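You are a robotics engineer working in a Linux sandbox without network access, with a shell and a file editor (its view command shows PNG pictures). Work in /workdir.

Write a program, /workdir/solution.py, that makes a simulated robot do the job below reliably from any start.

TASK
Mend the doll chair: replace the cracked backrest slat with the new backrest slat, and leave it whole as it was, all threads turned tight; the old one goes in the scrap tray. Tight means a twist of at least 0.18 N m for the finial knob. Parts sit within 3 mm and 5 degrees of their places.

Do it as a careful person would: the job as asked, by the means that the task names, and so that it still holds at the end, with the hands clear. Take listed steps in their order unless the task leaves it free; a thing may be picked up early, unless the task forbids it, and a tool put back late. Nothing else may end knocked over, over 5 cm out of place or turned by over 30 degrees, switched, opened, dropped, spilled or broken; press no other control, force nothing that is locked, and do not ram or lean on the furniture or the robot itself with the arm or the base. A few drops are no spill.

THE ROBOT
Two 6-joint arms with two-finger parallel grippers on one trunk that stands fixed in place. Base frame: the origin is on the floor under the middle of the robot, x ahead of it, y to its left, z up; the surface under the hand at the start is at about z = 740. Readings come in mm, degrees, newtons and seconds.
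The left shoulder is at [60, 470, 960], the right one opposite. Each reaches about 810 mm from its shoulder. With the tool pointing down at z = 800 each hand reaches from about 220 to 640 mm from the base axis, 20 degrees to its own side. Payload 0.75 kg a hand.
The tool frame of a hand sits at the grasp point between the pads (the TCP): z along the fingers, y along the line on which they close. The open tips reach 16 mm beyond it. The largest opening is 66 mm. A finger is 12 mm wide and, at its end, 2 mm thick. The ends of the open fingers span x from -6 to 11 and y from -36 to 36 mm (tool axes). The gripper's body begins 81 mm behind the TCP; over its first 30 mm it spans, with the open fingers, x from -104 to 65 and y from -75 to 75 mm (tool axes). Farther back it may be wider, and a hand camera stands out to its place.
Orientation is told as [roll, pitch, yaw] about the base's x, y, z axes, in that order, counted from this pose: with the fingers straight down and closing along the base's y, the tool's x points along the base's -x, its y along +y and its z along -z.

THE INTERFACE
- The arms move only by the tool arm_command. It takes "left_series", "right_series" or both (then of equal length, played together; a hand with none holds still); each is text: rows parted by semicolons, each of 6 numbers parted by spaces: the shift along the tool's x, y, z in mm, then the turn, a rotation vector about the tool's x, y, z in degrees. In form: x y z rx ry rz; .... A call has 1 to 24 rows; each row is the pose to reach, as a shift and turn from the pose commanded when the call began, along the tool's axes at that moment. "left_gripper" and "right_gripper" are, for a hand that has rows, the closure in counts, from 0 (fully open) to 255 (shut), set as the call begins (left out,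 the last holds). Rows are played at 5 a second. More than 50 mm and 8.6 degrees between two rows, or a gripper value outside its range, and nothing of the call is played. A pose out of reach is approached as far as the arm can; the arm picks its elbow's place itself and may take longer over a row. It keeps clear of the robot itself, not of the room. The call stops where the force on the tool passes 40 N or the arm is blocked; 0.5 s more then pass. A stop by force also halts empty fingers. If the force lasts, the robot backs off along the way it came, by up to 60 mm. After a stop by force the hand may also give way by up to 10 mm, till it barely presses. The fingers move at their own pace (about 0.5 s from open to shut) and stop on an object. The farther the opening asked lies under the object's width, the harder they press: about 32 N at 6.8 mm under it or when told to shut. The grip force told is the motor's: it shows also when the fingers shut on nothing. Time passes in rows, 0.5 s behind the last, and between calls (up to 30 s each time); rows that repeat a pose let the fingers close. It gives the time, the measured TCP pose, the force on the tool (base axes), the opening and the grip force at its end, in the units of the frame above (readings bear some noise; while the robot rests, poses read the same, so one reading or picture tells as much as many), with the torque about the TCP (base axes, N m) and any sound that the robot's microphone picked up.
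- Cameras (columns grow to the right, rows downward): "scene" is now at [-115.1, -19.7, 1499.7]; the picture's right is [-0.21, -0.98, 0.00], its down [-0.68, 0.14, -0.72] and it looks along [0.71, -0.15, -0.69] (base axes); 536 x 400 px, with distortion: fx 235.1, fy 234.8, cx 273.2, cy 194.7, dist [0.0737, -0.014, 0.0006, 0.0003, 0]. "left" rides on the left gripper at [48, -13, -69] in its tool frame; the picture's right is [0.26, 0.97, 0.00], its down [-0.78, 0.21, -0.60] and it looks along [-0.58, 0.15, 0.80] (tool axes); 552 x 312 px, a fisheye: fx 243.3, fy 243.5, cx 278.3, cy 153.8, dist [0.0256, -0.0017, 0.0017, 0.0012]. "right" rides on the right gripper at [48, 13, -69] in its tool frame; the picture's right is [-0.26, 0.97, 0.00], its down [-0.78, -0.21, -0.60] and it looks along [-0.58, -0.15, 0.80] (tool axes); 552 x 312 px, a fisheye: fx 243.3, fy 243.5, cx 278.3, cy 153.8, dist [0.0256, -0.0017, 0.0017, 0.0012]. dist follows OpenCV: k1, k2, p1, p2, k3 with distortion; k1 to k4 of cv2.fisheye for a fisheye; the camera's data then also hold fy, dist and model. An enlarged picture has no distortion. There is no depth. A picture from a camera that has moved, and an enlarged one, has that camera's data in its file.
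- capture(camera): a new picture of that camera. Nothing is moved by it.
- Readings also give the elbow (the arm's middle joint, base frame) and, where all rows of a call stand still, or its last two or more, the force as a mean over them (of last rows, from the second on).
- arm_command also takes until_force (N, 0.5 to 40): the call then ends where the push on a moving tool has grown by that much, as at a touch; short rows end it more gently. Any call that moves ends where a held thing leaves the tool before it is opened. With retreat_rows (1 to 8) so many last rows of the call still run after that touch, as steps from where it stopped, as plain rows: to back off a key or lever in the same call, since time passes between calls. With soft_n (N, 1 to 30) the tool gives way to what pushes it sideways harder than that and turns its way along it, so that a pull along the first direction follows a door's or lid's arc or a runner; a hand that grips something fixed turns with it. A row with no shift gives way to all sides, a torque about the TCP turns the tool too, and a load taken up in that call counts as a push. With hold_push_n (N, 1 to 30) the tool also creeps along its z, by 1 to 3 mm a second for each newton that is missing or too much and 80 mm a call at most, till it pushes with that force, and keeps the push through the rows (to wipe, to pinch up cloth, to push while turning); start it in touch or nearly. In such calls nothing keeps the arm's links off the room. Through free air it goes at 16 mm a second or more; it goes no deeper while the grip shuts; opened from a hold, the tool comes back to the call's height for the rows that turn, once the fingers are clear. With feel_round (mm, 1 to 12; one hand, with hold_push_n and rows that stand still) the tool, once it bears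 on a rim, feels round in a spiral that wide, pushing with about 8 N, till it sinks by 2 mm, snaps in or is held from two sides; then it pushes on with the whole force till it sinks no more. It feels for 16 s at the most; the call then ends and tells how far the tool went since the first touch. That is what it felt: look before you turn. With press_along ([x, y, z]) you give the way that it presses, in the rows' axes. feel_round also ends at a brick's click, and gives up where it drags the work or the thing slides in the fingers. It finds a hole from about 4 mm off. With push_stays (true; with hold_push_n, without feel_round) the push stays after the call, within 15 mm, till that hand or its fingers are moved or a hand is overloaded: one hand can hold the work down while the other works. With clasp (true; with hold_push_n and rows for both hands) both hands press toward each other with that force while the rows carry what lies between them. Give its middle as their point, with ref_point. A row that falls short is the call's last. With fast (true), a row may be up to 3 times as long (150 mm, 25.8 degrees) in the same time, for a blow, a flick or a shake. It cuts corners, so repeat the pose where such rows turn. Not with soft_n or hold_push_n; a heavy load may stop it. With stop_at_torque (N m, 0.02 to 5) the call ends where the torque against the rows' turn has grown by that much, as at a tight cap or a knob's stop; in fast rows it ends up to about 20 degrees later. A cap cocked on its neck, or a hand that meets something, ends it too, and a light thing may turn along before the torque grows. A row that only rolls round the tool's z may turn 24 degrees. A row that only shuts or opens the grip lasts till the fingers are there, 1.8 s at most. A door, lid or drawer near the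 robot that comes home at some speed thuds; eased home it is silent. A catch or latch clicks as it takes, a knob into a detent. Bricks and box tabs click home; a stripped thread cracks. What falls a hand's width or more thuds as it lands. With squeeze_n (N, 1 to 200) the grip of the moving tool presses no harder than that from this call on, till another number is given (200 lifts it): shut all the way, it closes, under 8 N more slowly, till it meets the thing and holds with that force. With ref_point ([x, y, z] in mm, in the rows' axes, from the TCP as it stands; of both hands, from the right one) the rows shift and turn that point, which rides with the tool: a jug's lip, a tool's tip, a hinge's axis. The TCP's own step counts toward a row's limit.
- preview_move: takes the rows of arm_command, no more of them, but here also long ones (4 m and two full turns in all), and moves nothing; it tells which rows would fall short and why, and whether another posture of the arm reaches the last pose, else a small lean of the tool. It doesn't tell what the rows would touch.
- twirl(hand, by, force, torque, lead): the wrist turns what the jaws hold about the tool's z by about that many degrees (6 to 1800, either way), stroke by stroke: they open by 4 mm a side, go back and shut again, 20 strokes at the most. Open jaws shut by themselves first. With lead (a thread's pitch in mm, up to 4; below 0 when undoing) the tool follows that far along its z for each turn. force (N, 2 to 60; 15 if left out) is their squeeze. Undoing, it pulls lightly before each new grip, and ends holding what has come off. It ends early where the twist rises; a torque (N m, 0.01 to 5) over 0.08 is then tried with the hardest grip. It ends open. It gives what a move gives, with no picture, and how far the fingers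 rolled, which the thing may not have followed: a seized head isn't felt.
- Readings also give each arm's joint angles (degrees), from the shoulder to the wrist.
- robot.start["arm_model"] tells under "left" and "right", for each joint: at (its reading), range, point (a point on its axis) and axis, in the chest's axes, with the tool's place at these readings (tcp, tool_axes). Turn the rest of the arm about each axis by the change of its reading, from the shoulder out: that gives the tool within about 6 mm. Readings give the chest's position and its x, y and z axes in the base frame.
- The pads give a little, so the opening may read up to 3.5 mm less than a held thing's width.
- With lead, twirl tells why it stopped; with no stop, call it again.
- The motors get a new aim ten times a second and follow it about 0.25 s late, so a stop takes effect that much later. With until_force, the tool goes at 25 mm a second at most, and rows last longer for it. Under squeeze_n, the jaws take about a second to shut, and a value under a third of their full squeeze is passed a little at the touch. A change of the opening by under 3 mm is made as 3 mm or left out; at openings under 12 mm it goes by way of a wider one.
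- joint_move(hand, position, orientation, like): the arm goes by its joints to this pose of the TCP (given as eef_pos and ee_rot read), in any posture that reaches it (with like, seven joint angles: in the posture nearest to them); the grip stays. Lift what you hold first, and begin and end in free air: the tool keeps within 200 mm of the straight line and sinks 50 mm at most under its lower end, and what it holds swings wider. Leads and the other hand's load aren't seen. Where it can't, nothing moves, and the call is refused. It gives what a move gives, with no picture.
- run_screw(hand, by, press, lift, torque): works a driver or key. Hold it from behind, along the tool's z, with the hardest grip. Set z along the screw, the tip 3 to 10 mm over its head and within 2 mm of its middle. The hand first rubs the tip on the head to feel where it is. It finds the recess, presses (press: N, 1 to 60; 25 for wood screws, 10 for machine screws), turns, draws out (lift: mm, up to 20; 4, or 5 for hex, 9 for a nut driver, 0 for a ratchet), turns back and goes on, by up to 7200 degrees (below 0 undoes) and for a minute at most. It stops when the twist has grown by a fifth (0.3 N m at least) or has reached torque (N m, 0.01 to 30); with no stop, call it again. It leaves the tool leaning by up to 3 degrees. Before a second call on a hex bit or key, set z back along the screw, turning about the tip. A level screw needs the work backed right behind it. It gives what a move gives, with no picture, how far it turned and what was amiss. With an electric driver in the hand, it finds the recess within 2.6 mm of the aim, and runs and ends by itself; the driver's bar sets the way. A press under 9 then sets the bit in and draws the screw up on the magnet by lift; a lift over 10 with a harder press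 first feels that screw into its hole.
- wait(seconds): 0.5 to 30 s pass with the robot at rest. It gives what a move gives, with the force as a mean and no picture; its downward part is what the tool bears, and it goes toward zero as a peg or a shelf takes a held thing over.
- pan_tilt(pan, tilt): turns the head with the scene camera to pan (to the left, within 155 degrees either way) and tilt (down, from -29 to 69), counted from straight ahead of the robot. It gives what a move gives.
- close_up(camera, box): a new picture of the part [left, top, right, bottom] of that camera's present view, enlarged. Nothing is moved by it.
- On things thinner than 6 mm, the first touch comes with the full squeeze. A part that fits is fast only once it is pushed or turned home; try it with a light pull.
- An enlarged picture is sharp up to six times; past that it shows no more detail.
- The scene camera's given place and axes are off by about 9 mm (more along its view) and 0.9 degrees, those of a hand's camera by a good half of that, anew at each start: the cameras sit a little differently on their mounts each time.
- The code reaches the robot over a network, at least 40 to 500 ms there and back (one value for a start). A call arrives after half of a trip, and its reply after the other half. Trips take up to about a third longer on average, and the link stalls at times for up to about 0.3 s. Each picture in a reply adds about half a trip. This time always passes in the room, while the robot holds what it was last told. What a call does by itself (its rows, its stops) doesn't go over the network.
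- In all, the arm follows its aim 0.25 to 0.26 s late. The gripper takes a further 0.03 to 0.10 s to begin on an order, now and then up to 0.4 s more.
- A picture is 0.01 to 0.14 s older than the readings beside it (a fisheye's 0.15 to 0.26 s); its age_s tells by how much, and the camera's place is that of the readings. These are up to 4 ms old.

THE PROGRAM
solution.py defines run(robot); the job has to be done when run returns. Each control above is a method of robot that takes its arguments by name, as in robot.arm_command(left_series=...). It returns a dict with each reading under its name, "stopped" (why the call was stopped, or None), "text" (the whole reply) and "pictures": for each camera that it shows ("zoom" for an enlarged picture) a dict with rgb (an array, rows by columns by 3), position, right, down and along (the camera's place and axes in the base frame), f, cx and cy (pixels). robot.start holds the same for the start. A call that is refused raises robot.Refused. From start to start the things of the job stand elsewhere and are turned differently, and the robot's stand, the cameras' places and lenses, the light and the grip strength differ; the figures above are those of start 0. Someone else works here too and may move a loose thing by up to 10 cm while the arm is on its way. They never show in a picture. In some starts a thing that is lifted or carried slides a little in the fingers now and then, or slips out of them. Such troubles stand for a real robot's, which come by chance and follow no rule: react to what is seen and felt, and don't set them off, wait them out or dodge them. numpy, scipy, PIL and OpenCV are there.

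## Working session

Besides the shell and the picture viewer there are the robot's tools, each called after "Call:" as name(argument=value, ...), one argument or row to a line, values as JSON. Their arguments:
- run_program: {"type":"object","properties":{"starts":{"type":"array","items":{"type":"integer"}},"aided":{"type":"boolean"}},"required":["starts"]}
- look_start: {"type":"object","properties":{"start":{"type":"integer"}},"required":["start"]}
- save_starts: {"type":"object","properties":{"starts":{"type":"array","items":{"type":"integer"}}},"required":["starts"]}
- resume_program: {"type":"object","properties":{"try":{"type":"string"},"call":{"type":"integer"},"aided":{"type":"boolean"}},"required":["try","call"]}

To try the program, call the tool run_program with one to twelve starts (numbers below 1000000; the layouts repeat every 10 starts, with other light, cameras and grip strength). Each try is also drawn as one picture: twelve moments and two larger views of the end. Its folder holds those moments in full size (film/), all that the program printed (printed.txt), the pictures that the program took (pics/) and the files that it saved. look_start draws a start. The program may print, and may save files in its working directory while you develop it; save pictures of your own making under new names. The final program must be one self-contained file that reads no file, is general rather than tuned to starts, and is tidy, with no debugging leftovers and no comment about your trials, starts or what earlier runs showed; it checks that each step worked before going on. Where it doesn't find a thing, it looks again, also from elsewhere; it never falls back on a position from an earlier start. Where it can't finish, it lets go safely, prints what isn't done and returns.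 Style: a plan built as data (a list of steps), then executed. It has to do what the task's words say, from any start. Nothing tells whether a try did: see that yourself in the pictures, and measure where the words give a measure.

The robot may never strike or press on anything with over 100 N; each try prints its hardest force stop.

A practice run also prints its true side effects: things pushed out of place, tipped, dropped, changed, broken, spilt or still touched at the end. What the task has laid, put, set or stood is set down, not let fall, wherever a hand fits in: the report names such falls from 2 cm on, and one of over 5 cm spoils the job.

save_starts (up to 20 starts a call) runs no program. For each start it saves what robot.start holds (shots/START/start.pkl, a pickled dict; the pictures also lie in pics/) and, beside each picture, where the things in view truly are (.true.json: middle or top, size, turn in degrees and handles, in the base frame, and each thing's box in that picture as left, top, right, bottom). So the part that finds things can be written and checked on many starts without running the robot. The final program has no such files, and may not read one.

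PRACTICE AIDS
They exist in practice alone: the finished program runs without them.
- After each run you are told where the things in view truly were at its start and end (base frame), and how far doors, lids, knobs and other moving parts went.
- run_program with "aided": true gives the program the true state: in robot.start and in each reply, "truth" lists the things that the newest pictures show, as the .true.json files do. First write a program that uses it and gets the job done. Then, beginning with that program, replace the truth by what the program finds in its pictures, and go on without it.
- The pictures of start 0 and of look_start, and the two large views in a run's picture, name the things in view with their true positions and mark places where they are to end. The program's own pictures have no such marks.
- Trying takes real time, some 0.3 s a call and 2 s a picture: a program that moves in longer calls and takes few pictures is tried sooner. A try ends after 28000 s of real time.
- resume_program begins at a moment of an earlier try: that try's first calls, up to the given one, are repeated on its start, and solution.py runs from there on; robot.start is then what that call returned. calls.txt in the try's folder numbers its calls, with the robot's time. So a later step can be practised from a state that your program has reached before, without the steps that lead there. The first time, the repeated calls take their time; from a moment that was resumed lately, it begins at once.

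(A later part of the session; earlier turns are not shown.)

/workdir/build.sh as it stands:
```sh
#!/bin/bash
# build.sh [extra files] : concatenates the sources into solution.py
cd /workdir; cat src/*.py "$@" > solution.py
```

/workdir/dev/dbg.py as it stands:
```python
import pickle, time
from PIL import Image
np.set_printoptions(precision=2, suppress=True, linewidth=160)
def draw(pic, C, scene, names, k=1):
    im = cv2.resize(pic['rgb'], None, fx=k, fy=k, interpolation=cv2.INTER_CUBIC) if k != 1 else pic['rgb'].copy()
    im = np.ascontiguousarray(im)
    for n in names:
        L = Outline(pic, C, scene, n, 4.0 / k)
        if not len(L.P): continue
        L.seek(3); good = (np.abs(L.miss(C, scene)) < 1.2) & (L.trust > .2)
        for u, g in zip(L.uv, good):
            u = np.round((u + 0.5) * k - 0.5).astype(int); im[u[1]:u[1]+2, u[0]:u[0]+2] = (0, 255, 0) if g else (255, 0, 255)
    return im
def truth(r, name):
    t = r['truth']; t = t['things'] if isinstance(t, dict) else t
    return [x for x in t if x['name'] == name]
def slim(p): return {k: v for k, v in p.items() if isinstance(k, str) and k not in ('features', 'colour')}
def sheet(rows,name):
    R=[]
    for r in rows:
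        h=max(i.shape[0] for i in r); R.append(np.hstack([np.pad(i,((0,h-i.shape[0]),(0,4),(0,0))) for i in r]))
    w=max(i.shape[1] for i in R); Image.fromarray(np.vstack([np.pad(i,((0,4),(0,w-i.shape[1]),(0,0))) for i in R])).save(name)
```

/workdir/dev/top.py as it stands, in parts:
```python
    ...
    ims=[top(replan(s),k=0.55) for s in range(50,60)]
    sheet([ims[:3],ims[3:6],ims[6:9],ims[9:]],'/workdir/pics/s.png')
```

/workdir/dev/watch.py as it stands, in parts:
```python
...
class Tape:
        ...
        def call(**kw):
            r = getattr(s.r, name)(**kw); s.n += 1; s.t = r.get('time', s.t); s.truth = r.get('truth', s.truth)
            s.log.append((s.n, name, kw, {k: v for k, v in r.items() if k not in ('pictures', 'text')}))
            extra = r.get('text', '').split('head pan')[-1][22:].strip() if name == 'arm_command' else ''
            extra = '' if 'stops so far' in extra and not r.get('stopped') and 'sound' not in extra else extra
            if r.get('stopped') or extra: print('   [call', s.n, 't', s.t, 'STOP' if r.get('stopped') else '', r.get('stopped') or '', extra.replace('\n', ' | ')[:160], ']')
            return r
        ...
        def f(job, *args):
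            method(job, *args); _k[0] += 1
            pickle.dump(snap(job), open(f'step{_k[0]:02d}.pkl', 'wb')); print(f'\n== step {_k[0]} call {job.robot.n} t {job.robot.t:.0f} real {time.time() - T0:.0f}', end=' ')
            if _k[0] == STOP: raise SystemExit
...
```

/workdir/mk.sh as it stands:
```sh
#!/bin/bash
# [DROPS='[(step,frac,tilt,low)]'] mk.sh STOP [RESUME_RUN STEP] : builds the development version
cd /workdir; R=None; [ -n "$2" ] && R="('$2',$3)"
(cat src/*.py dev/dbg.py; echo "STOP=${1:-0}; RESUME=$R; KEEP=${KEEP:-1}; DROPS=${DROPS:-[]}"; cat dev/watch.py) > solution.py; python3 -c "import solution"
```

```bash
cd /workdir && cut -c1-230 runs/047_start61/dev.txt
```

```text
  v001 c293 t532 search15 ok | rail r80/80 d[-1.5 -1.3 2.  0.1 -0.1 -0.1]
  v002 c296 t537 look ok | rail r190/190 d[1.8 1.3 -0.9 0.  0.2 0.1]
     settle 2 [-1.1  0.7 -1.5  0.1  0.1 -0.2];     sink [-1.2  0.9 -0.2  0.1  0.2 -0.2] F [0.5, 0.3, 1.4]
   [call 303 t 554.9 STOP stopped in row 9 (right hand): the arm was blocked; the commanded pose is now the measured one stops so far: 1 | stopped in row 9 (right hand): the arm was blocked; the commanded pose is now the measured 
   DEV DROP ['rail'] at [ 545. -513.  860.]
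could not put the rail back: dev drop
  v003 c313 t577 look ok | rail r113/122,s118/122 d[-0.9 0.1 -1.5 0.1 -0.4 -0.2]
    sight left 0.9
  v004 c320 t587 look ok | chair r17/17,s137/151,l104/125 d[0.5 0.9 0.1 0.1 -0.  0. ] | rail r120/121,s47/48,l170/179 d[-0.  0. -0. -0.1 -0.1 0. ] rel[1.2 -0.4 271.6  1.  1.5  0.6]
     settle 5 [-0.4  0.  -0.9  0.   0.1 -0.1];     sink [ 0.   0.2  0.5 -0.1  0.1 -0.1] F [0.1, 0.7, 1.8]
  v005 c329 t601 look ok | chair r11/11,s137/149,l111/135 d[0.  0.3 0.2 0.  0. -0. ] | rail r116/123,s41/42,l176/181 d[0.3 0. -0. -0.1 0.1 0. ] rel[0.2 -0.3 253.3 -0.  -0.1 -0.1]
     sink [-0.3  0.1 -0.5 -0.2  0.2 -0.1] F [0.5, -0.3, 0.1]
  v006 c333 t603 look ok | chair r8/8,s132/141,l105/138 d[-0.2 -0.6 0. -0.1 0. -0. ] | rail r123/124,s39/40,l152/170 d[-0.3 -0. -0. -0. -0.  0. ] rel[0.4  0. 239.3  0.2 -0.2  0. ]
     sink [ 0.2  0.4  2.2  0.   0.1 -0. ] F [0.3, 0.2, 6.8]
  v007 c339 t610 look ok | chair r11/11,s127/133,l94/116 d[0.1 -0.4 0. -0.  0.  0. ] | rail r181/183,s66/66,l129/140 d[0.1 -0.5 0.1 -0.2 -0.  0.1] rel[0.1 -0.5 221.1 -0.2 -0.  0.1]

== step 14 call 339 t 610 real 972 
```

```bash
cd /workdir && DROPS='[(14,0.0,42,205)]' ./mk.sh 14 046_start61 13 && echo built
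```

```text
built
```

Call:
resume_program(
  try="046_start61",
  call=291,
)

```text
start 61: the program ran to its end; ended at 719 s after 107 calls; force stops 0; side effects: none; picture: runs/048_start61/film.png
truly, at the start (base frame, mm): doll chair middle [382.0, -89.0, 864.0], turned -58.0 degrees; backrest slat middle [338.0, -323.0, 763.0], turned -64.0 degrees; backrest slat middle [437.0, -56.0, 937.0], turned -58.0 degrees; crest rail middle [437.0, -56.0, 977.0], turned -58.0 degrees; finial knob middle [397.0, 8.0, 998.0], turned -58.0 degrees; finial knob middle [476.0, -120.0, 998.0], turned -58.0 degrees; cracked backrest slat middle [437.0, -56.0, 891.0], turned -58.0 degrees; doll scrap top [503.0, -326.0, 744.0], turned -82.0 degrees; short spacer middle [322.0, 302.0, 750.0], turned 0.0 degrees
truly, at the end (base frame, mm): doll chair middle [393.0, -77.0, 864.0], turned 166.0 degrees; backrest slat middle [378.0, -140.0, 891.0], turned 166.0 degrees; backrest slat middle [377.0, -139.0, 937.0], turned 166.0 degrees; crest rail middle [378.0, -140.0, 977.0], turned -14.0 degrees; finial knob middle [306.0, -554.0, 757.0], turned 157.0 degrees; finial knob middle [396.0, -552.0, 757.0], turned 113.0 degrees; cracked backrest slat middle [501.0, -322.0, 767.0], turned -172.0 degrees; doll scrap top [503.0, -326.0, 744.0], turned -82.0 degrees; scrap tray middle [503.0, -326.0, 755.0], turned -82.0 degrees; short spacer middle [414.0, 301.0, 750.0], turned 2.0 degrees; short spacer middle [506.0, 302.0, 750.0], turned -1.0 degrees; short spacer middle [322.0, 302.0, 750.0], turned 0.0 degrees; short spacer middle [596.0, 301.0, 750.0], turned -2.0 degrees; long spacer middle [484.0, 372.0, 750.0], turned -1.0 degrees; long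 spacer middle [348.0, 373.0, 750.0], turned -180.0 degrees
steps 14
```

```bash
cd /workdir && cut -c1-230 runs/048_start61/dev.txt | head -60
```

```text
  v001 c293 t532 search15 ok | rail r80/80 d[-1.3 -0.7 1.5 0.1 -0.1 -0.1]
  v002 c296 t537 look ok | rail r191/191 d[1.3 0.6 -0.5 -0.1 0.2 0. ]
     settle 2 [-0.9  1.  -1.1 -0.2  0.3  0.4];     sink [-0.7  1.5 -0.5 -0.1  0.3  0.4] F [-1.2, -0.9, 1.3]
   DEV DROP ['rail'] at [ 561. -554.  855.]
could not put the rail back: dev drop
    sight left 0.88
  v003 c318 t582 look FAIL | chair r100/100,s140/142,l95/118 d[1.2 -1.  0.1 -0.2 -0.1 -0.1] | rail r65/126,s37/59,l4/131 d[2.  0.3 -21.8  1.  -1.2  0.2] rel[2.  0.3 199.2  1.  -1.2  0.2]
  v004 c322 t582 look FAIL | chair r82/82,s131/134,l91/110 d[1.5 -1.5 -0.1 -0.2 -0.1 0.1] | rail r73/151,s47/74,l2/133 d[-0.7  0.4 -19.  1.6  1.2  0.1] rel[-0.7  0.4 202.  1.6  1.2  0.1]
  v005 c324 t590 search15 FAIL | rail r42/79 d[-2.2 32.1 0. -0.  0. -1.4]
  v006 c324 t590 search140L90 ok | rail r79/79 d[-2.7 33.8  0.2  0.4 -0.6 178.6]
  v007 c328 t601 lookL90 ok | rail r188/200 d[0.2 -0.8 0.2 0.1 -0.5 -0.1]
     settle 5 [ 0.7  6.4 -0.7  0.1  0.   0.8];     sink [ 0.5  6.   1.5 -0.3  0.1  0.8] F [-1.8, 11.4, 7.2]
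  v008 c341 t633 lookL90 ok | rail r173/180,s98/99 d[0.1 -0.5 -0.2 0.1 -0.6 0.8]
     settle 2 [ 2.9  0.   3.7 -0.1 -0.6  0.5];     sink [ 2.7  0.4  4.2 -0.1 -0.5  0.5] F [0.5, -0.2, 0.4]
  v009 c347 t643 lookL90 ok | rail r168/178 d[1.6 -0.2 0.2 -0.4 -0.1 0.4]
  v010 c349 t646 search15L90 ok | rail r81/84 d[-0.3 -1.9 1. -0.3 -0.1 0.1]
  v011 c352 t650 lookL90 ok | rail r187/200 d[-0.1 2. -0.3 -0.1 0.1 -0.1]
     settle 2 [ 0.8 -0.4 -0.3 -0.   0.1 -0.2];     sink [ 0.4 -0.2  0.1 -0.  -0.  -0.1] F [0.9, 0.9, 1.3]
    sight right 1.0
  v012 c363 t672 lookL90 ok | chair r47/47,s138/151,l105/128 d[-0.2 -0.2 -0.2 0.  0. -0. ] | rail r145/187,s82/83,l167/181 d[0.2 0. -0.5 -0.1 -0.4 -0. ] rel[3.3  1.1 271.3  0.8  1.1  0.5]
     settle 2 [-0.3 -0.4  0.4 -0.2 -0.1  0. ];     sink [-1.6 -0.   0.2 -0.1  0.1  0.4] F [0.4, 0.5, 0.4]
  v013 c369 t680 lookL90 ok | chair r11/13,s137/148,l112/137 d[1.  0.4 0.4 0. -0. -0. ] | rail r133/187,s78/80,l166/179 d[0.9 -0.1 0.4 -0. -0. -0. ] rel[1.7  0.5 252.9  0.1 -0.1  0.4]
     settle 3 [-0.4  0.5 -0.5  0.2  0.  -0. ];     sink [-1.   1.1 -0.8  0.2  0.   0.3] F [0.2, 0.2, 0.2]
  v014 c377 t691 lookL90 ok | chair r31/34,s134/147,l112/137 d[-0.4 0.6 -0.1 0.  0.  0.2] | rail r133/184,s76/80,l169/179 d[-0.1 -0.  0.3 0. -0.1 -0.1] rel[1.3 -1. 252.4 -0.1 -0.2  0.3]
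     settle 3 [-0.2 -0.  -1.2 -0.1  0.2  0. ];     sink [-0.2  0.4 -0.3 -0.1 -0.   0.2] F [0.0, 0.0, 0.8]
  v015 c385 t702 lookL90 ok | chair r12/13,s138/149,l112/137 d[-0.2 -0.7 0.1 -0.  0. -0.2] | rail r132/186,s79/80,l164/178 d[0.1 0. -0.3 -0.  0.1 0. ] rel[0.5 -0. 252.5  0.1  0.  0.2]
     sink [-0.1  0.9  0.1 -0.1 -0.   0.4] F [0.9, -0.9, 1.8]
  v016 c389 t704 lookL90 ok | chair r22/24,s133/144,l109/144 d[0.2 0.1 -0.3 -0. -0.  0. ] | rail r145/186,s76/78,l157/172 d[-0. -0. 0. -0. -0. 0.] rel[0.4 -0.7 240.2  0.1  0.1  0.4]
     sink [ 0.4  0.1 -0.1 -0.2 -0.1  0.1] F [0.5, -0.7, 0.8]
  v017 c398 t718 look ok | chair r10/10,s127/133,l94/113 d[2.1 -0.1 1.4 0.1 -0.2 -0. ] | rail r141/181,s64/64,l132/141 d[0.5 0.9 -0.  0. -0.1 -0. ] rel[0.5  0.9 221.  0.  -0.1 -0. ]

== step 14 call 398 t 718 real 267 
```

```bash
cd /workdir && ./build.sh && python3 -c "import solution" && awk 'length>120' solution.py | wc -l && wc -l solution.py && (python3 -m pyflakes solution.py 2>&1 | head; grep -n -i -E "open\(|pickle|truth|debug|trial run|start [0-9]" solution.py | head) ; cp solution.py /workdir/dev/final_candidate_1.py
```

```text
0
1831 solution.py
python3.13: No module named pyflakes
```

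Call:
run_program(
  starts=[70,71,72,73,74,75,76,77,78,79],
)

```text
start 70: the program ran to its end; ended at 1019 s after 521 calls; force stops 0; side effects: none; picture: runs/049_start70/film.png
truly, at the start (base frame, mm): doll chair middle [397.0, -81.0, 864.0], turned -111.0 degrees; backrest slat middle [297.0, -301.0, 763.0], turned -79.0 degrees; backrest slat middle [457.0, -104.0, 937.0], turned -111.0 degrees; crest rail middle [457.0, -104.0, 977.0], turned -111.0 degrees; finial knob middle [483.0, -33.0, 998.0], turned -111.0 degrees; finial knob middle [430.0, -174.0, 998.0], turned -111.0 degrees; cracked backrest slat middle [457.0, -104.0, 891.0], turned -111.0 degrees; doll scrap top [522.0, -321.0, 744.0], turned -97.0 degrees; long spacer middle [346.0, 444.0, 750.0], turned 1.0 degrees; long spacer middle [348.0, 373.0, 750.0], turned -180.0 degrees; short spacer middle [322.0, 302.0, 750.0], turned 0.0 degrees; long spacer middle [482.0, 443.0, 750.0], turned 179.0 degrees
truly, at the end (base frame, mm): doll chair middle [397.0, -83.0, 864.0], turned -110.0 degrees; backrest slat middle [457.0, -104.0, 891.0], turned -110.0 degrees; backrest slat middle [457.0, -104.0, 937.0], turned -110.0 degrees; crest rail middle [457.0, -105.0, 977.0], turned -110.0 degrees; finial knob middle [483.0, -35.0, 998.0], turned -152.0 degrees; finial knob middle [431.0, -175.0, 998.0], turned 164.0 degrees; cracked backrest slat middle [525.0, -317.0, 767.0], turned -6.0 degrees; doll scrap top [522.0, -321.0, 744.0], turned -97.0 degrees; long spacer middle [348.0, 373.0, 750.0], turned -180.0 degrees; short spacer middle [322.0, 302.0, 750.0], turned 0.0 degrees; long spacer middle [346.0, 444.0, 750.0], turned 1.0 degrees; scrap tray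 middle [522.0, -321.0, 755.0], turned -97.0 degrees; short spacer middle [414.0, 301.0, 750.0], turned 2.0 degrees; long spacer middle [484.0, 372.0, 750.0], turned -1.0 degrees; long spacer middle [482.0, 443.0, 750.0], turned 179.0 degrees; short spacer middle [506.0, 302.0, 750.0], turned -1.0 degrees
done: find the chair
done: learn how the right arm's readings err
done: find the cracked slat, the new slat and the scrap tray
done: turn the chair toward both hands
done: unscrew the left knob
done: lay the left knob aside
done: unscrew the right knob
done: lay the right knob aside
done: lay the rail aside
done: lay the sound slat aside
done: put the cracked slat in the scrap tray
done: fit the new slat
done: put the sound slat back
done: put the rail back
done: put the right knob back
done: tighten the right knob
done: put the left knob back
done: tighten the left knob
done: put the chair back where it stood
done: clear the hands

start 71: the program ran to its end; ended at 937 s after 530 calls; force stops 0; side effects: none; picture: runs/049_start71/film.png
truly, at the start (base frame, mm): doll chair middle [382.0, -89.0, 864.0], turned -58.0 degrees; backrest slat middle [338.0, -323.0, 763.0], turned -64.0 degrees; backrest slat middle [437.0, -56.0, 937.0], turned -58.0 degrees; crest rail middle [437.0, -56.0, 977.0], turned -58.0 degrees; finial knob middle [397.0, 8.0, 998.0], turned -58.0 degrees; finial knob middle [476.0, -120.0, 998.0], turned -58.0 degrees; cracked backrest slat middle [437.0, -56.0, 891.0], turned -58.0 degrees; doll scrap top [503.0, -326.0, 744.0], turned -82.0 degrees
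truly, at the end (base frame, mm): doll chair middle [372.0, -112.0, 864.0], turned -58.0 degrees; backrest slat middle [426.0, -78.0, 891.0], turned -58.0 degrees; backrest slat middle [426.0, -78.0, 937.0], turned -58.0 degrees; crest rail middle [426.0, -78.0, 977.0], turned -58.0 degrees; finial knob middle [387.0, -14.0, 998.0], turned -100.0 degrees; finial knob middle [466.0, -142.0, 998.0], turned -145.0 degrees; cracked backrest slat middle [502.0, -324.0, 767.0], turned -171.0 degrees; doll scrap top [503.0, -326.0, 744.0], turned -82.0 degrees; long spacer middle [348.0, 373.0, 750.0], turned -180.0 degrees; short spacer middle [322.0, 302.0, 750.0], turned 0.0 degrees; scrap tray middle [503.0, -326.0, 755.0], turned -82.0 degrees; long spacer middle [346.0, 444.0, 750.0], turned 1.0 degrees; short spacer middle [414.0, 301.0, 750.0], turned 2.0 degrees; long spacer middle [484.0, 372.0, 750.0], turned -1.0 degrees; long spacer middle [482.0, 443.0, 750.0], turned 179.0 degrees; short spacer middle [506.0, 302.0, 750.0], turned -1.0 degrees
done: find the chair
done: learn how the right arm's readings err
done: find the cracked slat, the new slat and the scrap tray
done: turn the chair toward both hands
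done: unscrew the left knob
done: lay the left knob aside
done: unscrew the right knob
done: lay the right knob aside
done: lay the rail aside
done: lay the sound slat aside
done: put the cracked slat in the scrap tray
done: fit the new slat
done: put the sound slat back
done: put the rail back
done: put the right knob back
done: tighten the right knob
done: put the left knob back
done: tighten the left knob
done: put the chair back where it stood
done: clear the hands

start 72: the program ran to its end; ended at 1036 s after 567 calls; force stops 0; side effects: none; picture: runs/049_start72/film.png
truly, at the start (base frame, mm): doll chair middle [387.0, -103.0, 864.0], turned -80.0 degrees; backrest slat middle [318.0, -327.0, 763.0], turned -103.0 degrees; backrest slat middle [450.0, -92.0, 937.0], turned -80.0 degrees; crest rail middle [450.0, -92.0, 977.0], turned -80.0 degrees; finial knob middle [437.0, -18.0, 998.0], turned -80.0 degrees; finial knob middle [463.0, -166.0, 998.0], turned -80.0 degrees; cracked backrest slat middle [450.0, -92.0, 891.0], turned -80.0 degrees; doll scrap top [478.0, -355.0, 744.0], turned -55.0 degrees; long spacer middle [346.0, 444.0, 750.0], turned 1.0 degrees; long spacer middle [348.0, 373.0, 750.0], turned -180.0 degrees; scrap tray middle [478.0, -355.0, 755.0], turned -55.0 degrees; short spacer middle [322.0, 302.0, 750.0], turned 0.0 degrees; long spacer middle [482.0, 443.0, 750.0], turned 179.0 degrees
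truly, at the end (base frame, mm): doll chair middle [389.0, -104.0, 864.0], turned -80.0 degrees; backrest slat middle [452.0, -93.0, 891.0], turned -80.0 degrees; backrest slat middle [451.0, -92.0, 937.0], turned -80.0 degrees; crest rail middle [451.0, -92.0, 977.0], turned -80.0 degrees; finial knob middle [439.0, -19.0, 998.0], turned -121.0 degrees; finial knob middle [465.0, -167.0, 998.0], turned -166.0 degrees; cracked backrest slat middle [481.0, -354.0, 767.0], turned -145.0 degrees; doll scrap top [478.0, -355.0, 744.0], turned -55.0 degrees; scrap tray middle [478.0, -355.0, 755.0], turned -55.0 degrees; long spacer middle [348.0, 373.0, 750.0], turned -180.0 degrees; short spacer middle [322.0, 302.0, 750.0], turned 0.0 degrees; long spacer middle [346.0, 444.0, 750.0], turned 1.0 degrees; short spacer middle [414.0, 301.0, 750.0], turned 2.0 degrees; long spacer middle [484.0, 372.0, 750.0], turned -1.0 degrees; long spacer middle [482.0, 443.0, 750.0], turned 179.0 degrees; short spacer middle [506.0, 302.0, 750.0], turned -1.0 degrees
done: find the chair
done: learn how the right arm's readings err
done: find the cracked slat, the new slat and the scrap tray
done: turn the chair toward both hands
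done: unscrew the left knob
done: lay the left knob aside
done: unscrew the right knob
done: lay the right knob aside
done: lay the rail aside
done: lay the sound slat aside
done: put the cracked slat in the scrap tray
done: fit the new slat
done: put the sound slat back
done: put the rail back
could not put the right knob back: the right knob is not where it should be
done: put the right knob back
done: tighten the right knob
done: put the left knob back
done: tighten the left knob
done: put the chair back where it stood
done: clear the hands

start 73: the program ran to its end; ended at 1075 s after 535 calls; force stops 0; side effects: none; picture: runs/049_start73/film.png
truly, at the start (base frame, mm): doll chair middle [361.0, -61.0, 864.0], turned -87.0 degrees; backrest slat middle [361.0, -267.0, 763.0], turned -56.0 degrees; backrest slat middle [425.0, -58.0, 937.0], turned -87.0 degrees; crest rail middle [425.0, -58.0, 977.0], turned -87.0 degrees; finial knob middle [421.0, 16.0, 998.0], turned -87.0 degrees; finial knob middle [428.0, -133.0, 998.0], turned -87.0 degrees; cracked backrest slat middle [425.0, -58.0, 891.0], turned -87.0 degrees; doll scrap top [537.0, -359.0, 744.0], turned -124.0 degrees
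truly, at the end (base frame, mm): doll chair middle [362.0, -60.0, 864.0], turned -87.0 degrees; backrest slat middle [426.0, -56.0, 891.0], turned -87.0 degrees; backrest slat middle [426.0, -56.0, 937.0], turned -87.0 degrees; crest rail middle [426.0, -56.0, 977.0], turned -87.0 degrees; finial knob middle [422.0, 18.0, 998.0], turned 141.0 degrees; finial knob middle [430.0, -131.0, 998.0], turned -172.0 degrees; cracked backrest slat middle [543.0, -362.0, 767.0], turned -33.0 degrees; doll scrap top [537.0, -359.0, 744.0], turned -124.0 degrees; scrap tray middle [537.0, -359.0, 755.0], turned -124.0 degrees; long spacer middle [348.0, 373.0, 750.0], turned -180.0 degrees; short spacer middle [322.0, 302.0, 750.0], turned 0.0 degrees; long spacer middle [346.0, 444.0, 750.0], turned 1.0 degrees; short spacer middle [414.0, 301.0, 750.0], turned 2.0 degrees; long spacer middle [484.0, 372.0, 750.0], turned -1.0 degrees; long spacer middle [482.0, 443.0, 750.0], turned 179.0 degrees; short spacer middle [506.0, 302.0, 750.0], turned -1.0 degrees
done: find the chair
done: learn how the right arm's readings err
done: find the cracked slat, the new slat and the scrap tray
done: turn the chair toward both hands
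done: unscrew the left knob
done: lay the left knob aside
done: unscrew the right knob
done: lay the right knob aside
done: lay the rail aside
done: lay the sound slat aside
done: put the cracked slat in the scrap tray
done: fit the new slat
done: put the sound slat back
done: put the rail back
done: put the right knob back
done: tighten the right knob
done: put the left knob back
done: tighten the left knob
done: put the chair back where it stood
done: clear the hands

start 74: the program ran to its end; ended at 1118 s after 603 calls; force stops 0; side effects: none; picture: runs/049_start74/film.png
truly, at the start (base frame, mm): doll chair middle [387.0, -49.0, 864.0], turned -115.0 degrees; backrest slat middle [341.0, -322.0, 763.0], turned -59.0 degrees; backrest slat middle [445.0, -76.0, 937.0], turned -115.0 degrees; crest rail middle [445.0, -76.0, 977.0], turned -115.0 degrees; finial knob middle [477.0, -8.0, 998.0], turned -115.0 degrees; finial knob middle [413.0, -144.0, 998.0], turned -115.0 degrees; cracked backrest slat middle [445.0, -76.0, 891.0], turned -115.0 degrees; doll scrap top [508.0, -354.0, 744.0], turned -99.0 degrees; long spacer middle [346.0, 444.0, 750.0], turned 1.0 degrees; long spacer middle [482.0, 443.0, 750.0], turned 179.0 degrees; long spacer middle [348.0, 373.0, 750.0], turned -180.0 degrees; long spacer middle [484.0, 372.0, 750.0], turned -1.0 degrees; short spacer middle [414.0, 301.0, 750.0], turned 2.0 degrees; short spacer middle [322.0, 302.0, 750.0], turned 0.0 degrees; seat slat middle [382.0, 666.0, 750.0], turned -90.0 degrees; short spacer middle [594.0, 443.0, 750.0], turned 0.0 degrees
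truly, at the end (base frame, mm): doll chair middle [387.0, -56.0, 864.0], turned -114.0 degrees; backrest slat middle [446.0, -82.0, 891.0], turned -114.0 degrees; backrest slat middle [446.0, -83.0, 937.0], turned -114.0 degrees; crest rail middle [445.0, -82.0, 977.0], turned -114.0 degrees; finial knob middle [476.0, -14.0, 998.0], turned 25.0 degrees; finial knob middle [415.0, -151.0, 998.0], turned 161.0 degrees; cracked backrest slat middle [508.0, -355.0, 767.0], turned -9.0 degrees; doll scrap top [508.0, -354.0, 744.0], turned -99.0 degrees; scrap tray middle [508.0, -354.0, 755.0], turned -99.0 degrees; long spacer middle [348.0, 373.0, 750.0], turned -180.0 degrees; short spacer middle [322.0, 302.0, 750.0], turned 0.0 degrees; long spacer middle [346.0, 444.0, 750.0], turned 1.0 degrees; short spacer middle [414.0, 301.0, 750.0], turned 2.0 degrees; long spacer middle [484.0, 372.0, 750.0], turned -1.0 degrees; long spacer middle [482.0, 443.0, 750.0], turned 179.0 degrees; short spacer middle [506.0, 302.0, 750.0], turned -1.0 degrees
done: find the chair
done: learn how the right arm's readings err
done: find the cracked slat, the new slat and the scrap tray
done: turn the chair toward both hands
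done: unscrew the left knob
done: lay the left knob aside
done: unscrew the right knob
done: lay the right knob aside
done: lay the rail aside
done: lay the sound slat aside
done: put the cracked slat in the scrap tray
done: fit the new slat
done: put the sound slat back
could not put the rail back: the right arm was stopped: stopped in row 10 (right hand): the held thing left the tool; the commanded pose is now the measured one
done: put the rail back
done: put the right knob back
done: tighten the right knob
could not put the left knob back: the left knob is not where it should be
done: put the left knob back
done: tighten the left knob
done: put the chair back where it stood
done: clear the hands

start 75: the program ran to its end; ended at 1005 s after 527 calls; force stops 0; side effects: none; picture: runs/049_start75/film.png
truly, at the start (base frame, mm): doll chair middle [420.0, -95.0, 864.0], turned -89.0 degrees; backrest slat middle [308.0, -325.0, 763.0], turned -85.0 degrees; backrest slat middle [484.0, -94.0, 937.0], turned -89.0 degrees; crest rail middle [484.0, -94.0, 977.0], turned -89.0 degrees; finial knob middle [482.0, -19.0, 998.0], turned -89.0 degrees; finial knob middle [485.0, -169.0, 998.0], turned -89.0 degrees; cracked backrest slat middle [484.0, -94.0, 891.0], turned -89.0 degrees; doll scrap top [530.0, -344.0, 744.0], turned -107.0 degrees; long spacer middle [346.0, 444.0, 750.0], turned 1.0 degrees; long spacer middle [348.0, 373.0, 750.0], turned -180.0 degrees; short spacer middle [322.0, 302.0, 750.0], turned 0.0 degrees; long spacer middle [482.0, 443.0, 750.0], turned 179.0 degrees
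truly, at the end (base frame, mm): doll chair middle [419.0, -97.0, 864.0], turned -89.0 degrees; backrest slat middle [483.0, -95.0, 891.0], turned -89.0 degrees; backrest slat middle [483.0, -94.0, 937.0], turned -89.0 degrees; crest rail middle [483.0, -96.0, 977.0], turned -89.0 degrees; finial knob middle [482.0, -20.0, 998.0], turned -130.0 degrees; finial knob middle [485.0, -170.0, 998.0], turned -174.0 degrees; cracked backrest slat middle [527.0, -341.0, 767.0], turned -17.0 degrees; long spacer middle [348.0, 373.0, 750.0], turned -180.0 degrees; short spacer middle [322.0, 302.0, 750.0], turned 0.0 degrees; scrap tray middle [530.0, -344.0, 755.0], turned -107.0 degrees; long spacer middle [346.0, 444.0, 750.0], turned 1.0 degrees; short spacer middle [414.0, 301.0, 750.0], turned 2.0 degrees; long spacer middle [484.0, 372.0, 750.0], turned -1.0 degrees; long spacer middle [482.0, 443.0, 750.0], turned 179.0 degrees; short spacer middle [506.0, 302.0, 750.0], turned -1.0 degrees
done: find the chair
done: learn how the right arm's readings err
done: find the cracked slat, the new slat and the scrap tray
done: turn the chair toward both hands
done: unscrew the left knob
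done: lay the left knob aside
done: unscrew the right knob
done: lay the right knob aside
done: lay the rail aside
done: lay the sound slat aside
done: put the cracked slat in the scrap tray
done: fit the new slat
done: put the sound slat back
done: put the rail back
done: put the right knob back
done: tighten the right knob
done: put the left knob back
done: tighten the left knob
done: put the chair back where it stood
done: clear the hands

start 76: the program ran to its end; ended at 905 s after 532 calls; force stops 0; side effects: none; picture: runs/049_start76/film.png
truly, at the start (base frame, mm): doll chair middle [360.0, -76.0, 864.0], turned -98.0 degrees; backrest slat middle [296.0, -308.0, 763.0], turned -70.0 degrees; backrest slat middle [423.0, -85.0, 937.0], turned -98.0 degrees; crest rail middle [423.0, -85.0, 977.0], turned -98.0 degrees; finial knob middle [434.0, -11.0, 998.0], turned -98.0 degrees; finial knob middle [413.0, -159.0, 998.0], turned -98.0 degrees; cracked backrest slat middle [423.0, -85.0, 891.0], turned -98.0 degrees; doll scrap top [481.0, -325.0, 744.0], turned -71.0 degrees; long spacer middle [346.0, 444.0, 750.0], turned 1.0 degrees; long spacer middle [348.0, 373.0, 750.0], turned -180.0 degrees; short spacer middle [322.0, 302.0, 750.0], turned 0.0 degrees; long spacer middle [482.0, 443.0, 750.0], turned 179.0 degrees; scrap tray middle [481.0, -325.0, 755.0], turned -71.0 degrees
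truly, at the end (base frame, mm): doll chair middle [359.0, -78.0, 864.0], turned -98.0 degrees; backrest slat middle [422.0, -87.0, 891.0], turned -98.0 degrees; backrest slat middle [422.0, -86.0, 937.0], turned -98.0 degrees; crest rail middle [422.0, -86.0, 977.0], turned -98.0 degrees; finial knob middle [432.0, -12.0, 998.0], turned -161.0 degrees; finial knob middle [412.0, -161.0, 998.0], turned 177.0 degrees; cracked backrest slat middle [479.0, -322.0, 767.0], turned -161.0 degrees; doll scrap top [481.0, -325.0, 744.0], turned -71.0 degrees; scrap tray middle [481.0, -325.0, 755.0], turned -71.0 degrees; long spacer middle [348.0, 373.0, 750.0], turned -180.0 degrees; short spacer middle [322.0, 302.0, 750.0], turned 0.0 degrees; long spacer middle [346.0, 444.0, 750.0], turned 1.0 degrees; short spacer middle [414.0, 301.0, 750.0], turned 2.0 degrees; long spacer middle [484.0, 372.0, 750.0], turned -1.0 degrees; long spacer middle [482.0, 443.0, 750.0], turned 179.0 degrees; short spacer middle [506.0, 302.0, 750.0], turned -1.0 degrees
done: find the chair
done: learn how the right arm's readings err
done: find the cracked slat, the new slat and the scrap tray
done: turn the chair toward both hands
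done: unscrew the left knob
done: lay the left knob aside
done: unscrew the right knob
done: lay the right knob aside
done: lay the rail aside
done: lay the sound slat aside
done: put the cracked slat in the scrap tray
done: fit the new slat
done: put the sound slat back
done: put the rail back
done: put the right knob back
done: tighten the right knob
done: put the left knob back
done: tighten the left knob
done: put the chair back where it stood
done: clear the hands

start 77: the program ran to its end; ended at 1176 s after 676 calls; force stops 0; side effects: none; picture: runs/049_start77/film.png
truly, at the start (base frame, mm): doll chair middle [394.0, -81.0, 864.0], turned -67.0 degrees; backrest slat middle [332.0, -313.0, 763.0], turned -88.0 degrees; backrest slat middle [453.0, -56.0, 937.0], turned -67.0 degrees; crest rail middle [453.0, -56.0, 977.0], turned -67.0 degrees; finial knob middle [423.0, 13.0, 998.0], turned -67.0 degrees; finial knob middle [482.0, -124.0, 998.0], turned -67.0 degrees; cracked backrest slat middle [453.0, -56.0, 891.0], turned -67.0 degrees; doll scrap top [481.0, -308.0, 744.0], turned -79.0 degrees; scrap tray middle [481.0, -308.0, 755.0], turned -79.0 degrees; short spacer middle [322.0, 302.0, 750.0], turned 0.0 degrees
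truly, at the end (base frame, mm): doll chair middle [389.0, -84.0, 864.0], turned -67.0 degrees; backrest slat middle [448.0, -58.0, 891.0], turned -67.0 degrees; backrest slat middle [448.0, -59.0, 937.0], turned -67.0 degrees; crest rail middle [448.0, -60.0, 977.0], turned -67.0 degrees; finial knob middle [418.0, 10.0, 998.0], turned -124.0 degrees; finial knob middle [478.0, -128.0, 998.0], turned 115.0 degrees; cracked backrest slat middle [485.0, -314.0, 767.0], turned -170.0 degrees; doll scrap top [482.0, -311.0, 744.0], turned -80.0 degrees; long spacer middle [348.0, 373.0, 750.0], turned -180.0 degrees; scrap tray middle [482.0, -311.0, 755.0], turned -80.0 degrees; short spacer middle [322.0, 302.0, 750.0], turned 0.0 degrees; long spacer middle [346.0, 444.0, 750.0], turned 1.0 degrees; short spacer middle [414.0, 301.0, 750.0], turned 2.0 degrees; long spacer middle [484.0, 372.0, 750.0], turned -1.0 degrees; long spacer middle [482.0, 443.0, 750.0], turned 179.0 degrees; short spacer middle [506.0, 302.0, 750.0], turned -1.0 degrees
done: find the chair
done: learn how the right arm's readings err
done: find the cracked slat, the new slat and the scrap tray
done: turn the chair toward both hands
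done: unscrew the left knob
done: lay the left knob aside
done: unscrew the right knob
done: lay the right knob aside
could not lay the rail aside: the right arm was stopped: stopped in row 8 (right hand): the held thing left the tool; the commanded pose is now the measured one
could not lay the rail aside: there is no room for the hand at the rail
could not lay the rail aside: the right arm was stopped: stopped in row 6 (right hand): the held thing left the tool; the commanded pose is now the measured one
done: lay the rail aside
done: lay the sound slat aside
done: put the cracked slat in the scrap tray
done: fit the new slat
could not put the sound slat back: the right arm was stopped: stopped in row 8 (right hand): the held thing left the tool; the commanded pose is now the measured one
done: put the sound slat back
done: put the rail back
could not put the right knob back: the right arm was stopped: stopped in row 9 (right hand): the held thing left the tool; the commanded pose is now the measured one
done: put the right knob back
done: tighten the right knob
done: put the left knob back
done: tighten the left knob
done: put the chair back where it stood
done: clear the hands

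start 78: the program ran to its end; ended at 991 s after 529 calls; force stops 0; side effects: none; picture: runs/049_start78/film.png
truly, at the start (base frame, mm): doll chair middle [412.0, -93.0, 864.0], turned -107.0 degrees; backrest slat middle [309.0, -315.0, 763.0], turned -96.0 degrees; backrest slat middle [474.0, -112.0, 937.0], turned -107.0 degrees; crest rail middle [474.0, -112.0, 977.0], turned -107.0 degrees; finial knob middle [495.0, -40.0, 998.0], turned -107.0 degrees; finial knob middle [452.0, -183.0, 998.0], turned -107.0 degrees; cracked backrest slat middle [474.0, -112.0, 891.0], turned -107.0 degrees; doll scrap top [477.0, -303.0, 744.0], turned -98.0 degrees; scrap tray middle [477.0, -303.0, 755.0], turned -98.0 degrees
truly, at the end (base frame, mm): doll chair middle [414.0, -93.0, 864.0], turned -107.0 degrees; backrest slat middle [475.0, -110.0, 891.0], turned -107.0 degrees; backrest slat middle [475.0, -111.0, 937.0], turned -107.0 degrees; crest rail middle [475.0, -111.0, 977.0], turned -107.0 degrees; finial knob middle [497.0, -39.0, 998.0], turned 164.0 degrees; finial knob middle [454.0, -183.0, 998.0], turned 166.0 degrees; cracked backrest slat middle [476.0, -301.0, 767.0], turned -8.0 degrees; doll scrap top [477.0, -303.0, 744.0], turned -98.0 degrees; long spacer middle [348.0, 373.0, 750.0], turned -180.0 degrees; short spacer middle [322.0, 302.0, 750.0], turned 0.0 degrees; scrap tray middle [477.0, -303.0, 755.0], turned -98.0 degrees; long spacer middle [346.0, 444.0, 750.0], turned 1.0 degrees; short spacer middle [414.0, 301.0, 750.0], turned 2.0 degrees; long spacer middle [484.0, 372.0, 750.0], turned -1.0 degrees; long spacer middle [482.0, 443.0, 750.0], turned 179.0 degrees; short spacer middle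 [506.0, 302.0, 750.0], turned -1.0 degrees
done: find the chair
done: learn how the right arm's readings err
done: find the cracked slat, the new slat and the scrap tray
done: turn the chair toward both hands
done: unscrew the left knob
done: lay the left knob aside
done: unscrew the right knob
done: lay the right knob aside
done: lay the rail aside
done: lay the sound slat aside
done: put the cracked slat in the scrap tray
done: fit the new slat
done: put the sound slat back
done: put the rail back
done: put the right knob back
done: tighten the right knob
done: put the left knob back
done: tighten the left knob
done: put the chair back where it stood
done: clear the hands

start 79: the program ran to its end; ended at 978 s after 542 calls; force stops 0; side effects: none; picture: runs/049_start79/film.png
truly, at the start (base frame, mm): doll chair middle [365.0, -66.0, 864.0], turned -80.0 degrees; backrest slat middle [305.0, -254.0, 763.0], turned -104.0 degrees; backrest slat middle [428.0, -56.0, 937.0], turned -80.0 degrees; crest rail middle [428.0, -56.0, 977.0], turned -80.0 degrees; finial knob middle [415.0, 18.0, 998.0], turned -80.0 degrees; finial knob middle [440.0, -130.0, 998.0], turned -80.0 degrees; cracked backrest slat middle [428.0, -56.0, 891.0], turned -80.0 degrees; doll scrap top [486.0, -326.0, 744.0], turned -95.0 degrees; long spacer middle [346.0, 444.0, 750.0], turned 1.0 degrees; long spacer middle [348.0, 373.0, 750.0], turned -180.0 degrees; short spacer middle [322.0, 302.0, 750.0], turned 0.0 degrees; long spacer middle [482.0, 443.0, 750.0], turned 179.0 degrees; scrap tray middle [486.0, -326.0, 755.0], turned -95.0 degrees
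truly, at the end (base frame, mm): doll chair middle [363.0, -70.0, 864.0], turned -80.0 degrees; backrest slat middle [425.0, -59.0, 891.0], turned 100.0 degrees; backrest slat middle [425.0, -59.0, 937.0], turned -80.0 degrees; crest rail middle [426.0, -59.0, 977.0], turned -80.0 degrees; finial knob middle [413.0, 14.0, 998.0], turned -145.0 degrees; finial knob middle [439.0, -133.0, 998.0], turned -168.0 degrees; cracked backrest slat middle [487.0, -323.0, 767.0], turned 175.0 degrees; doll scrap top [486.0, -326.0, 744.0], turned -95.0 degrees; long spacer middle [348.0, 373.0, 750.0], turned -180.0 degrees; short spacer middle [322.0, 302.0, 750.0], turned 0.0 degrees; scrap tray middle [486.0, -326.0, 755.0], turned -95.0 degrees; long spacer middle [346.0, 444.0, 750.0], turned 1.0 degrees; short spacer middle [414.0, 301.0, 750.0], turned 2.0 degrees; long spacer middle [484.0, 372.0, 750.0], turned -1.0 degrees; long spacer middle [482.0, 443.0, 750.0], turned 179.0 degrees; short spacer middle [506.0, 302.0, 750.0], turned -1.0 degrees
done: find the chair
done: learn how the right arm's readings err
done: find the cracked slat, the new slat and the scrap tray
done: turn the chair toward both hands
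done: unscrew the left knob
done: lay the left knob aside
done: unscrew the right knob
done: lay the right knob aside
done: lay the rail aside
done: lay the sound slat aside
done: put the cracked slat in the scrap tray
done: fit the new slat
done: put the sound slat back
could not put the rail back: the rail is not where it should be
done: put the rail back
done: put the right knob back
done: tighten the right knob
done: put the left knob back
done: tighten the left knob
done: put the chair back where it stood
done: clear the hands
```

```bash
cd /workdir && head -c 1500 runs/049_start77/calls.txt; echo; sed -n '400,406p' runs/049_start77/calls.txt | cut -c1-300; ls runs/049_start77; ls runs/049_start77/pics | wc -l
```

```text
1 2.6 s arm_command
2 3.9 s pan_tilt
3 3.9 s capture
4 6.5 s arm_command
5 6.6 s close_up
6 15.2 s arm_command
7 15.2 s close_up
8 17.2 s arm_command
9 17.3 s close_up
10 19.7 s arm_command
11 19.8 s close_up
12 22.8 s arm_command
13 22.8 s close_up
14 25.0 s arm_command
15 25.1 s close_up
16 28.4 s arm_command
17 28.4 s close_up
18 32.6 s arm_command
19 32.6 s close_up
20 32.8 s close_up
21 34.0 s arm_command
22 34.1 s close_up
23 35.9 s arm_command
24 35.9 s close_up
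25 41.3 s arm_command
26 41.3 s close_up
27 46.4 s arm_command
28 47.9 s arm_command
29 48.0 s close_up
30 48.1 s close_up
31 50.9 s arm_command
32 53.5 s arm_command
33 56.3 s arm_command
34 58.0 s arm_command
35 60.2 s arm_command
36 65.6 s arm_command
37 66.9 s arm_command
38 69.5 s arm_command
39 70.8 s arm_command
40 73.0 s arm_command
41 73.0 s close_up
42 73.1 s close_up
43 77.6 s arm_command
44 77.6 s close_up
45 80.5 s arm_command
46 83.9 s arm_command
47 88.4 s arm_command
48 90.4 s arm_command
49 91.5 s arm_command
50 91.6 s close_up
51 91.7 s close_up
52 94.5 s arm_command
53 97.0 s arm_command
54 99.6 s arm_command
55 100.3 s arm_command
56 102.1 s arm_command
57 102.1 s close_up
58 106.4 s arm_command
59 110.4 s arm_command
60 110.5 s close_up
61 114.7 s arm_command
62 118.7 s arm_command
63 118.7 s close_up
64 123.0 s arm_command
65 126.9 s arm_command
66 127.0 s close_up
67 131.4 s arm_command
68 135.5 s arm_command
69 135.5 s close_up
70 139.8 s arm_command
71 143.7 s arm_command
72 143.8 s clo
400 711.5 s close_up
401 711.6 s close_up
402 714.7 s arm_command
403 716.0 s arm_command
404 718.2 s arm_command
405 718.2 s close_up
406 718.3 s close_up
calls.txt
film
film.png
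pics
printed.txt
solution.py
492
```

View /workdir/runs/049_start77/film.png

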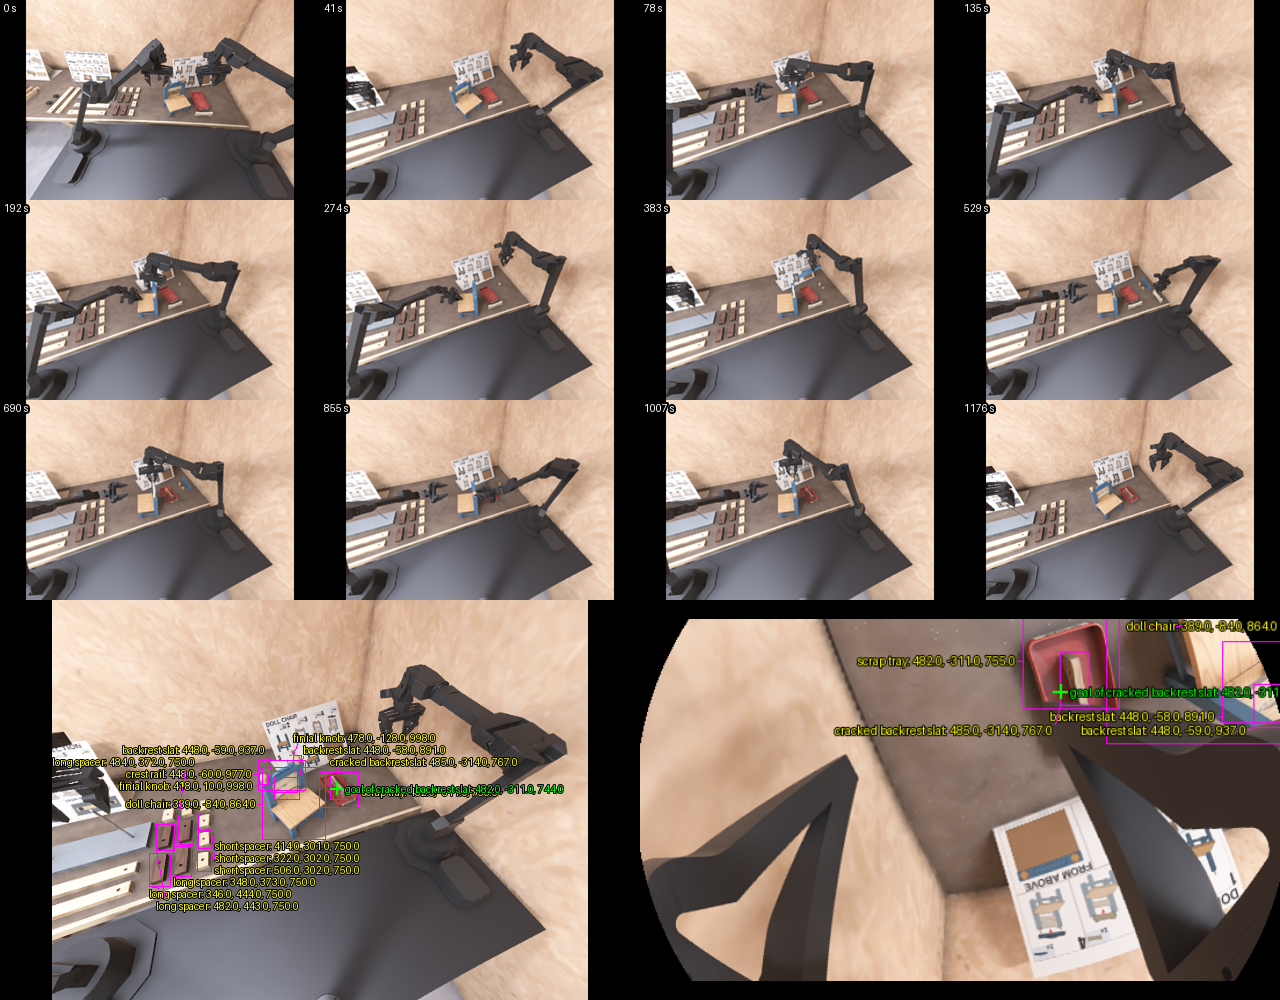

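```bash
cd /workdir && awk '$2>330 && $2<540 && $4!="arm_command"{printf "%s:%s ", $1, $2}' runs/049_start77/calls.txt; echo; ls runs/049_start77/pics | grep png | sed -n '55,100p' | tr '\n' ' '
```

```text
171:331.3 173:334.5 174:334.6 175:334.6 176:336.6 177:336.8 178:336.8 179:336.9 181:340.8 186:350.1 188:352.8 192:362.6 203:394.3 204:394.4 211:406.9 214:415.4 217:419.6 223:431.2 230:442.6 232:447.2 234:450.4 235:450.4 236:450.5 237:452.4 238:452.6 239:452.6 240:452.7 242:458.0 245:462.3 250:471.4 253:478.7 254:478.7 260:488.5 263:495.6 264:495.7 265:495.8 272:511.4 273:511.5 274:511.6 275:512.0 278:519.3 279:519.4 285:529.4 288:536.1 289:536.2 290:536.3 
181_zoom.png 184_zoom.png 185_zoom.png 186_zoom.png 192_zoom.png 193_zoom.png 194_zoom.png 195_zoom.png 203_zoom.png 205_zoom.png 207_zoom.png 208_zoom.png 209_zoom.png 210_zoom.png 211_zoom.png 212_zoom.png 213_zoom.png 215_zoom.png 221_zoom.png 223_zoom.png 228_zoom.png 240_zoom.png 241_zoom.png 249_zoom.png 252_zoom.png 255_zoom.png 262_zoom.png 269_zoom.png 271_zoom.png 274_zoom.png 275_zoom.png 276_zoom.png 277_zoom.png 278_zoom.png 279_zoom.png 280_zoom.png 282_zoom.png 285_zoom.png 290_zoom.png 294_zoom.png 295_zoom.png 301_zoom.png 304_zoom.png 305_zoom.png 306_zoom.png 314_zoom.png 
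```

```bash
cd /workdir && cat > dev/zooms.py <<'E'
import sys, glob; from PIL import Image
# zooms.py RUN call... : tiles the enlarged pictures of these calls into pics/s.png
run = sys.argv[1]; calls = [int(l.split()[0]) for l in open(f'/workdir/runs/{run}/calls.txt') if 'close_up' in l]
files = sorted(glob.glob(f'/workdir/runs/{run}/pics/*_zoom.png'), key=lambda f: int(f.split('/')[-1].split('_')[0]))
print(len(calls), len(files))
ims = [Image.open(files[calls.index(int(c))]) for c in sys.argv[2:]]
ims = [i.resize((int(i.width*.7), int(i.height*.7))) for i in ims]
x=y=h=0; pos=[]
for i in ims:
    if x+i.width>1400 and x: x=0; y+=h+3; h=0
    pos.append((x,y)); x+=i.width+3; h=max(h,i.height)
S=Image.new('RGB',(max(p[0]+i.width for p,i in zip(pos,ims)),y+h))
for p,i in zip(pos,ims): S.paste(i,p)
S.save('/workdir/pics/s.png')
E
python3 dev/zooms.py 049_start77 186 188 192 204 211 214 217
```

```text
242 242
```

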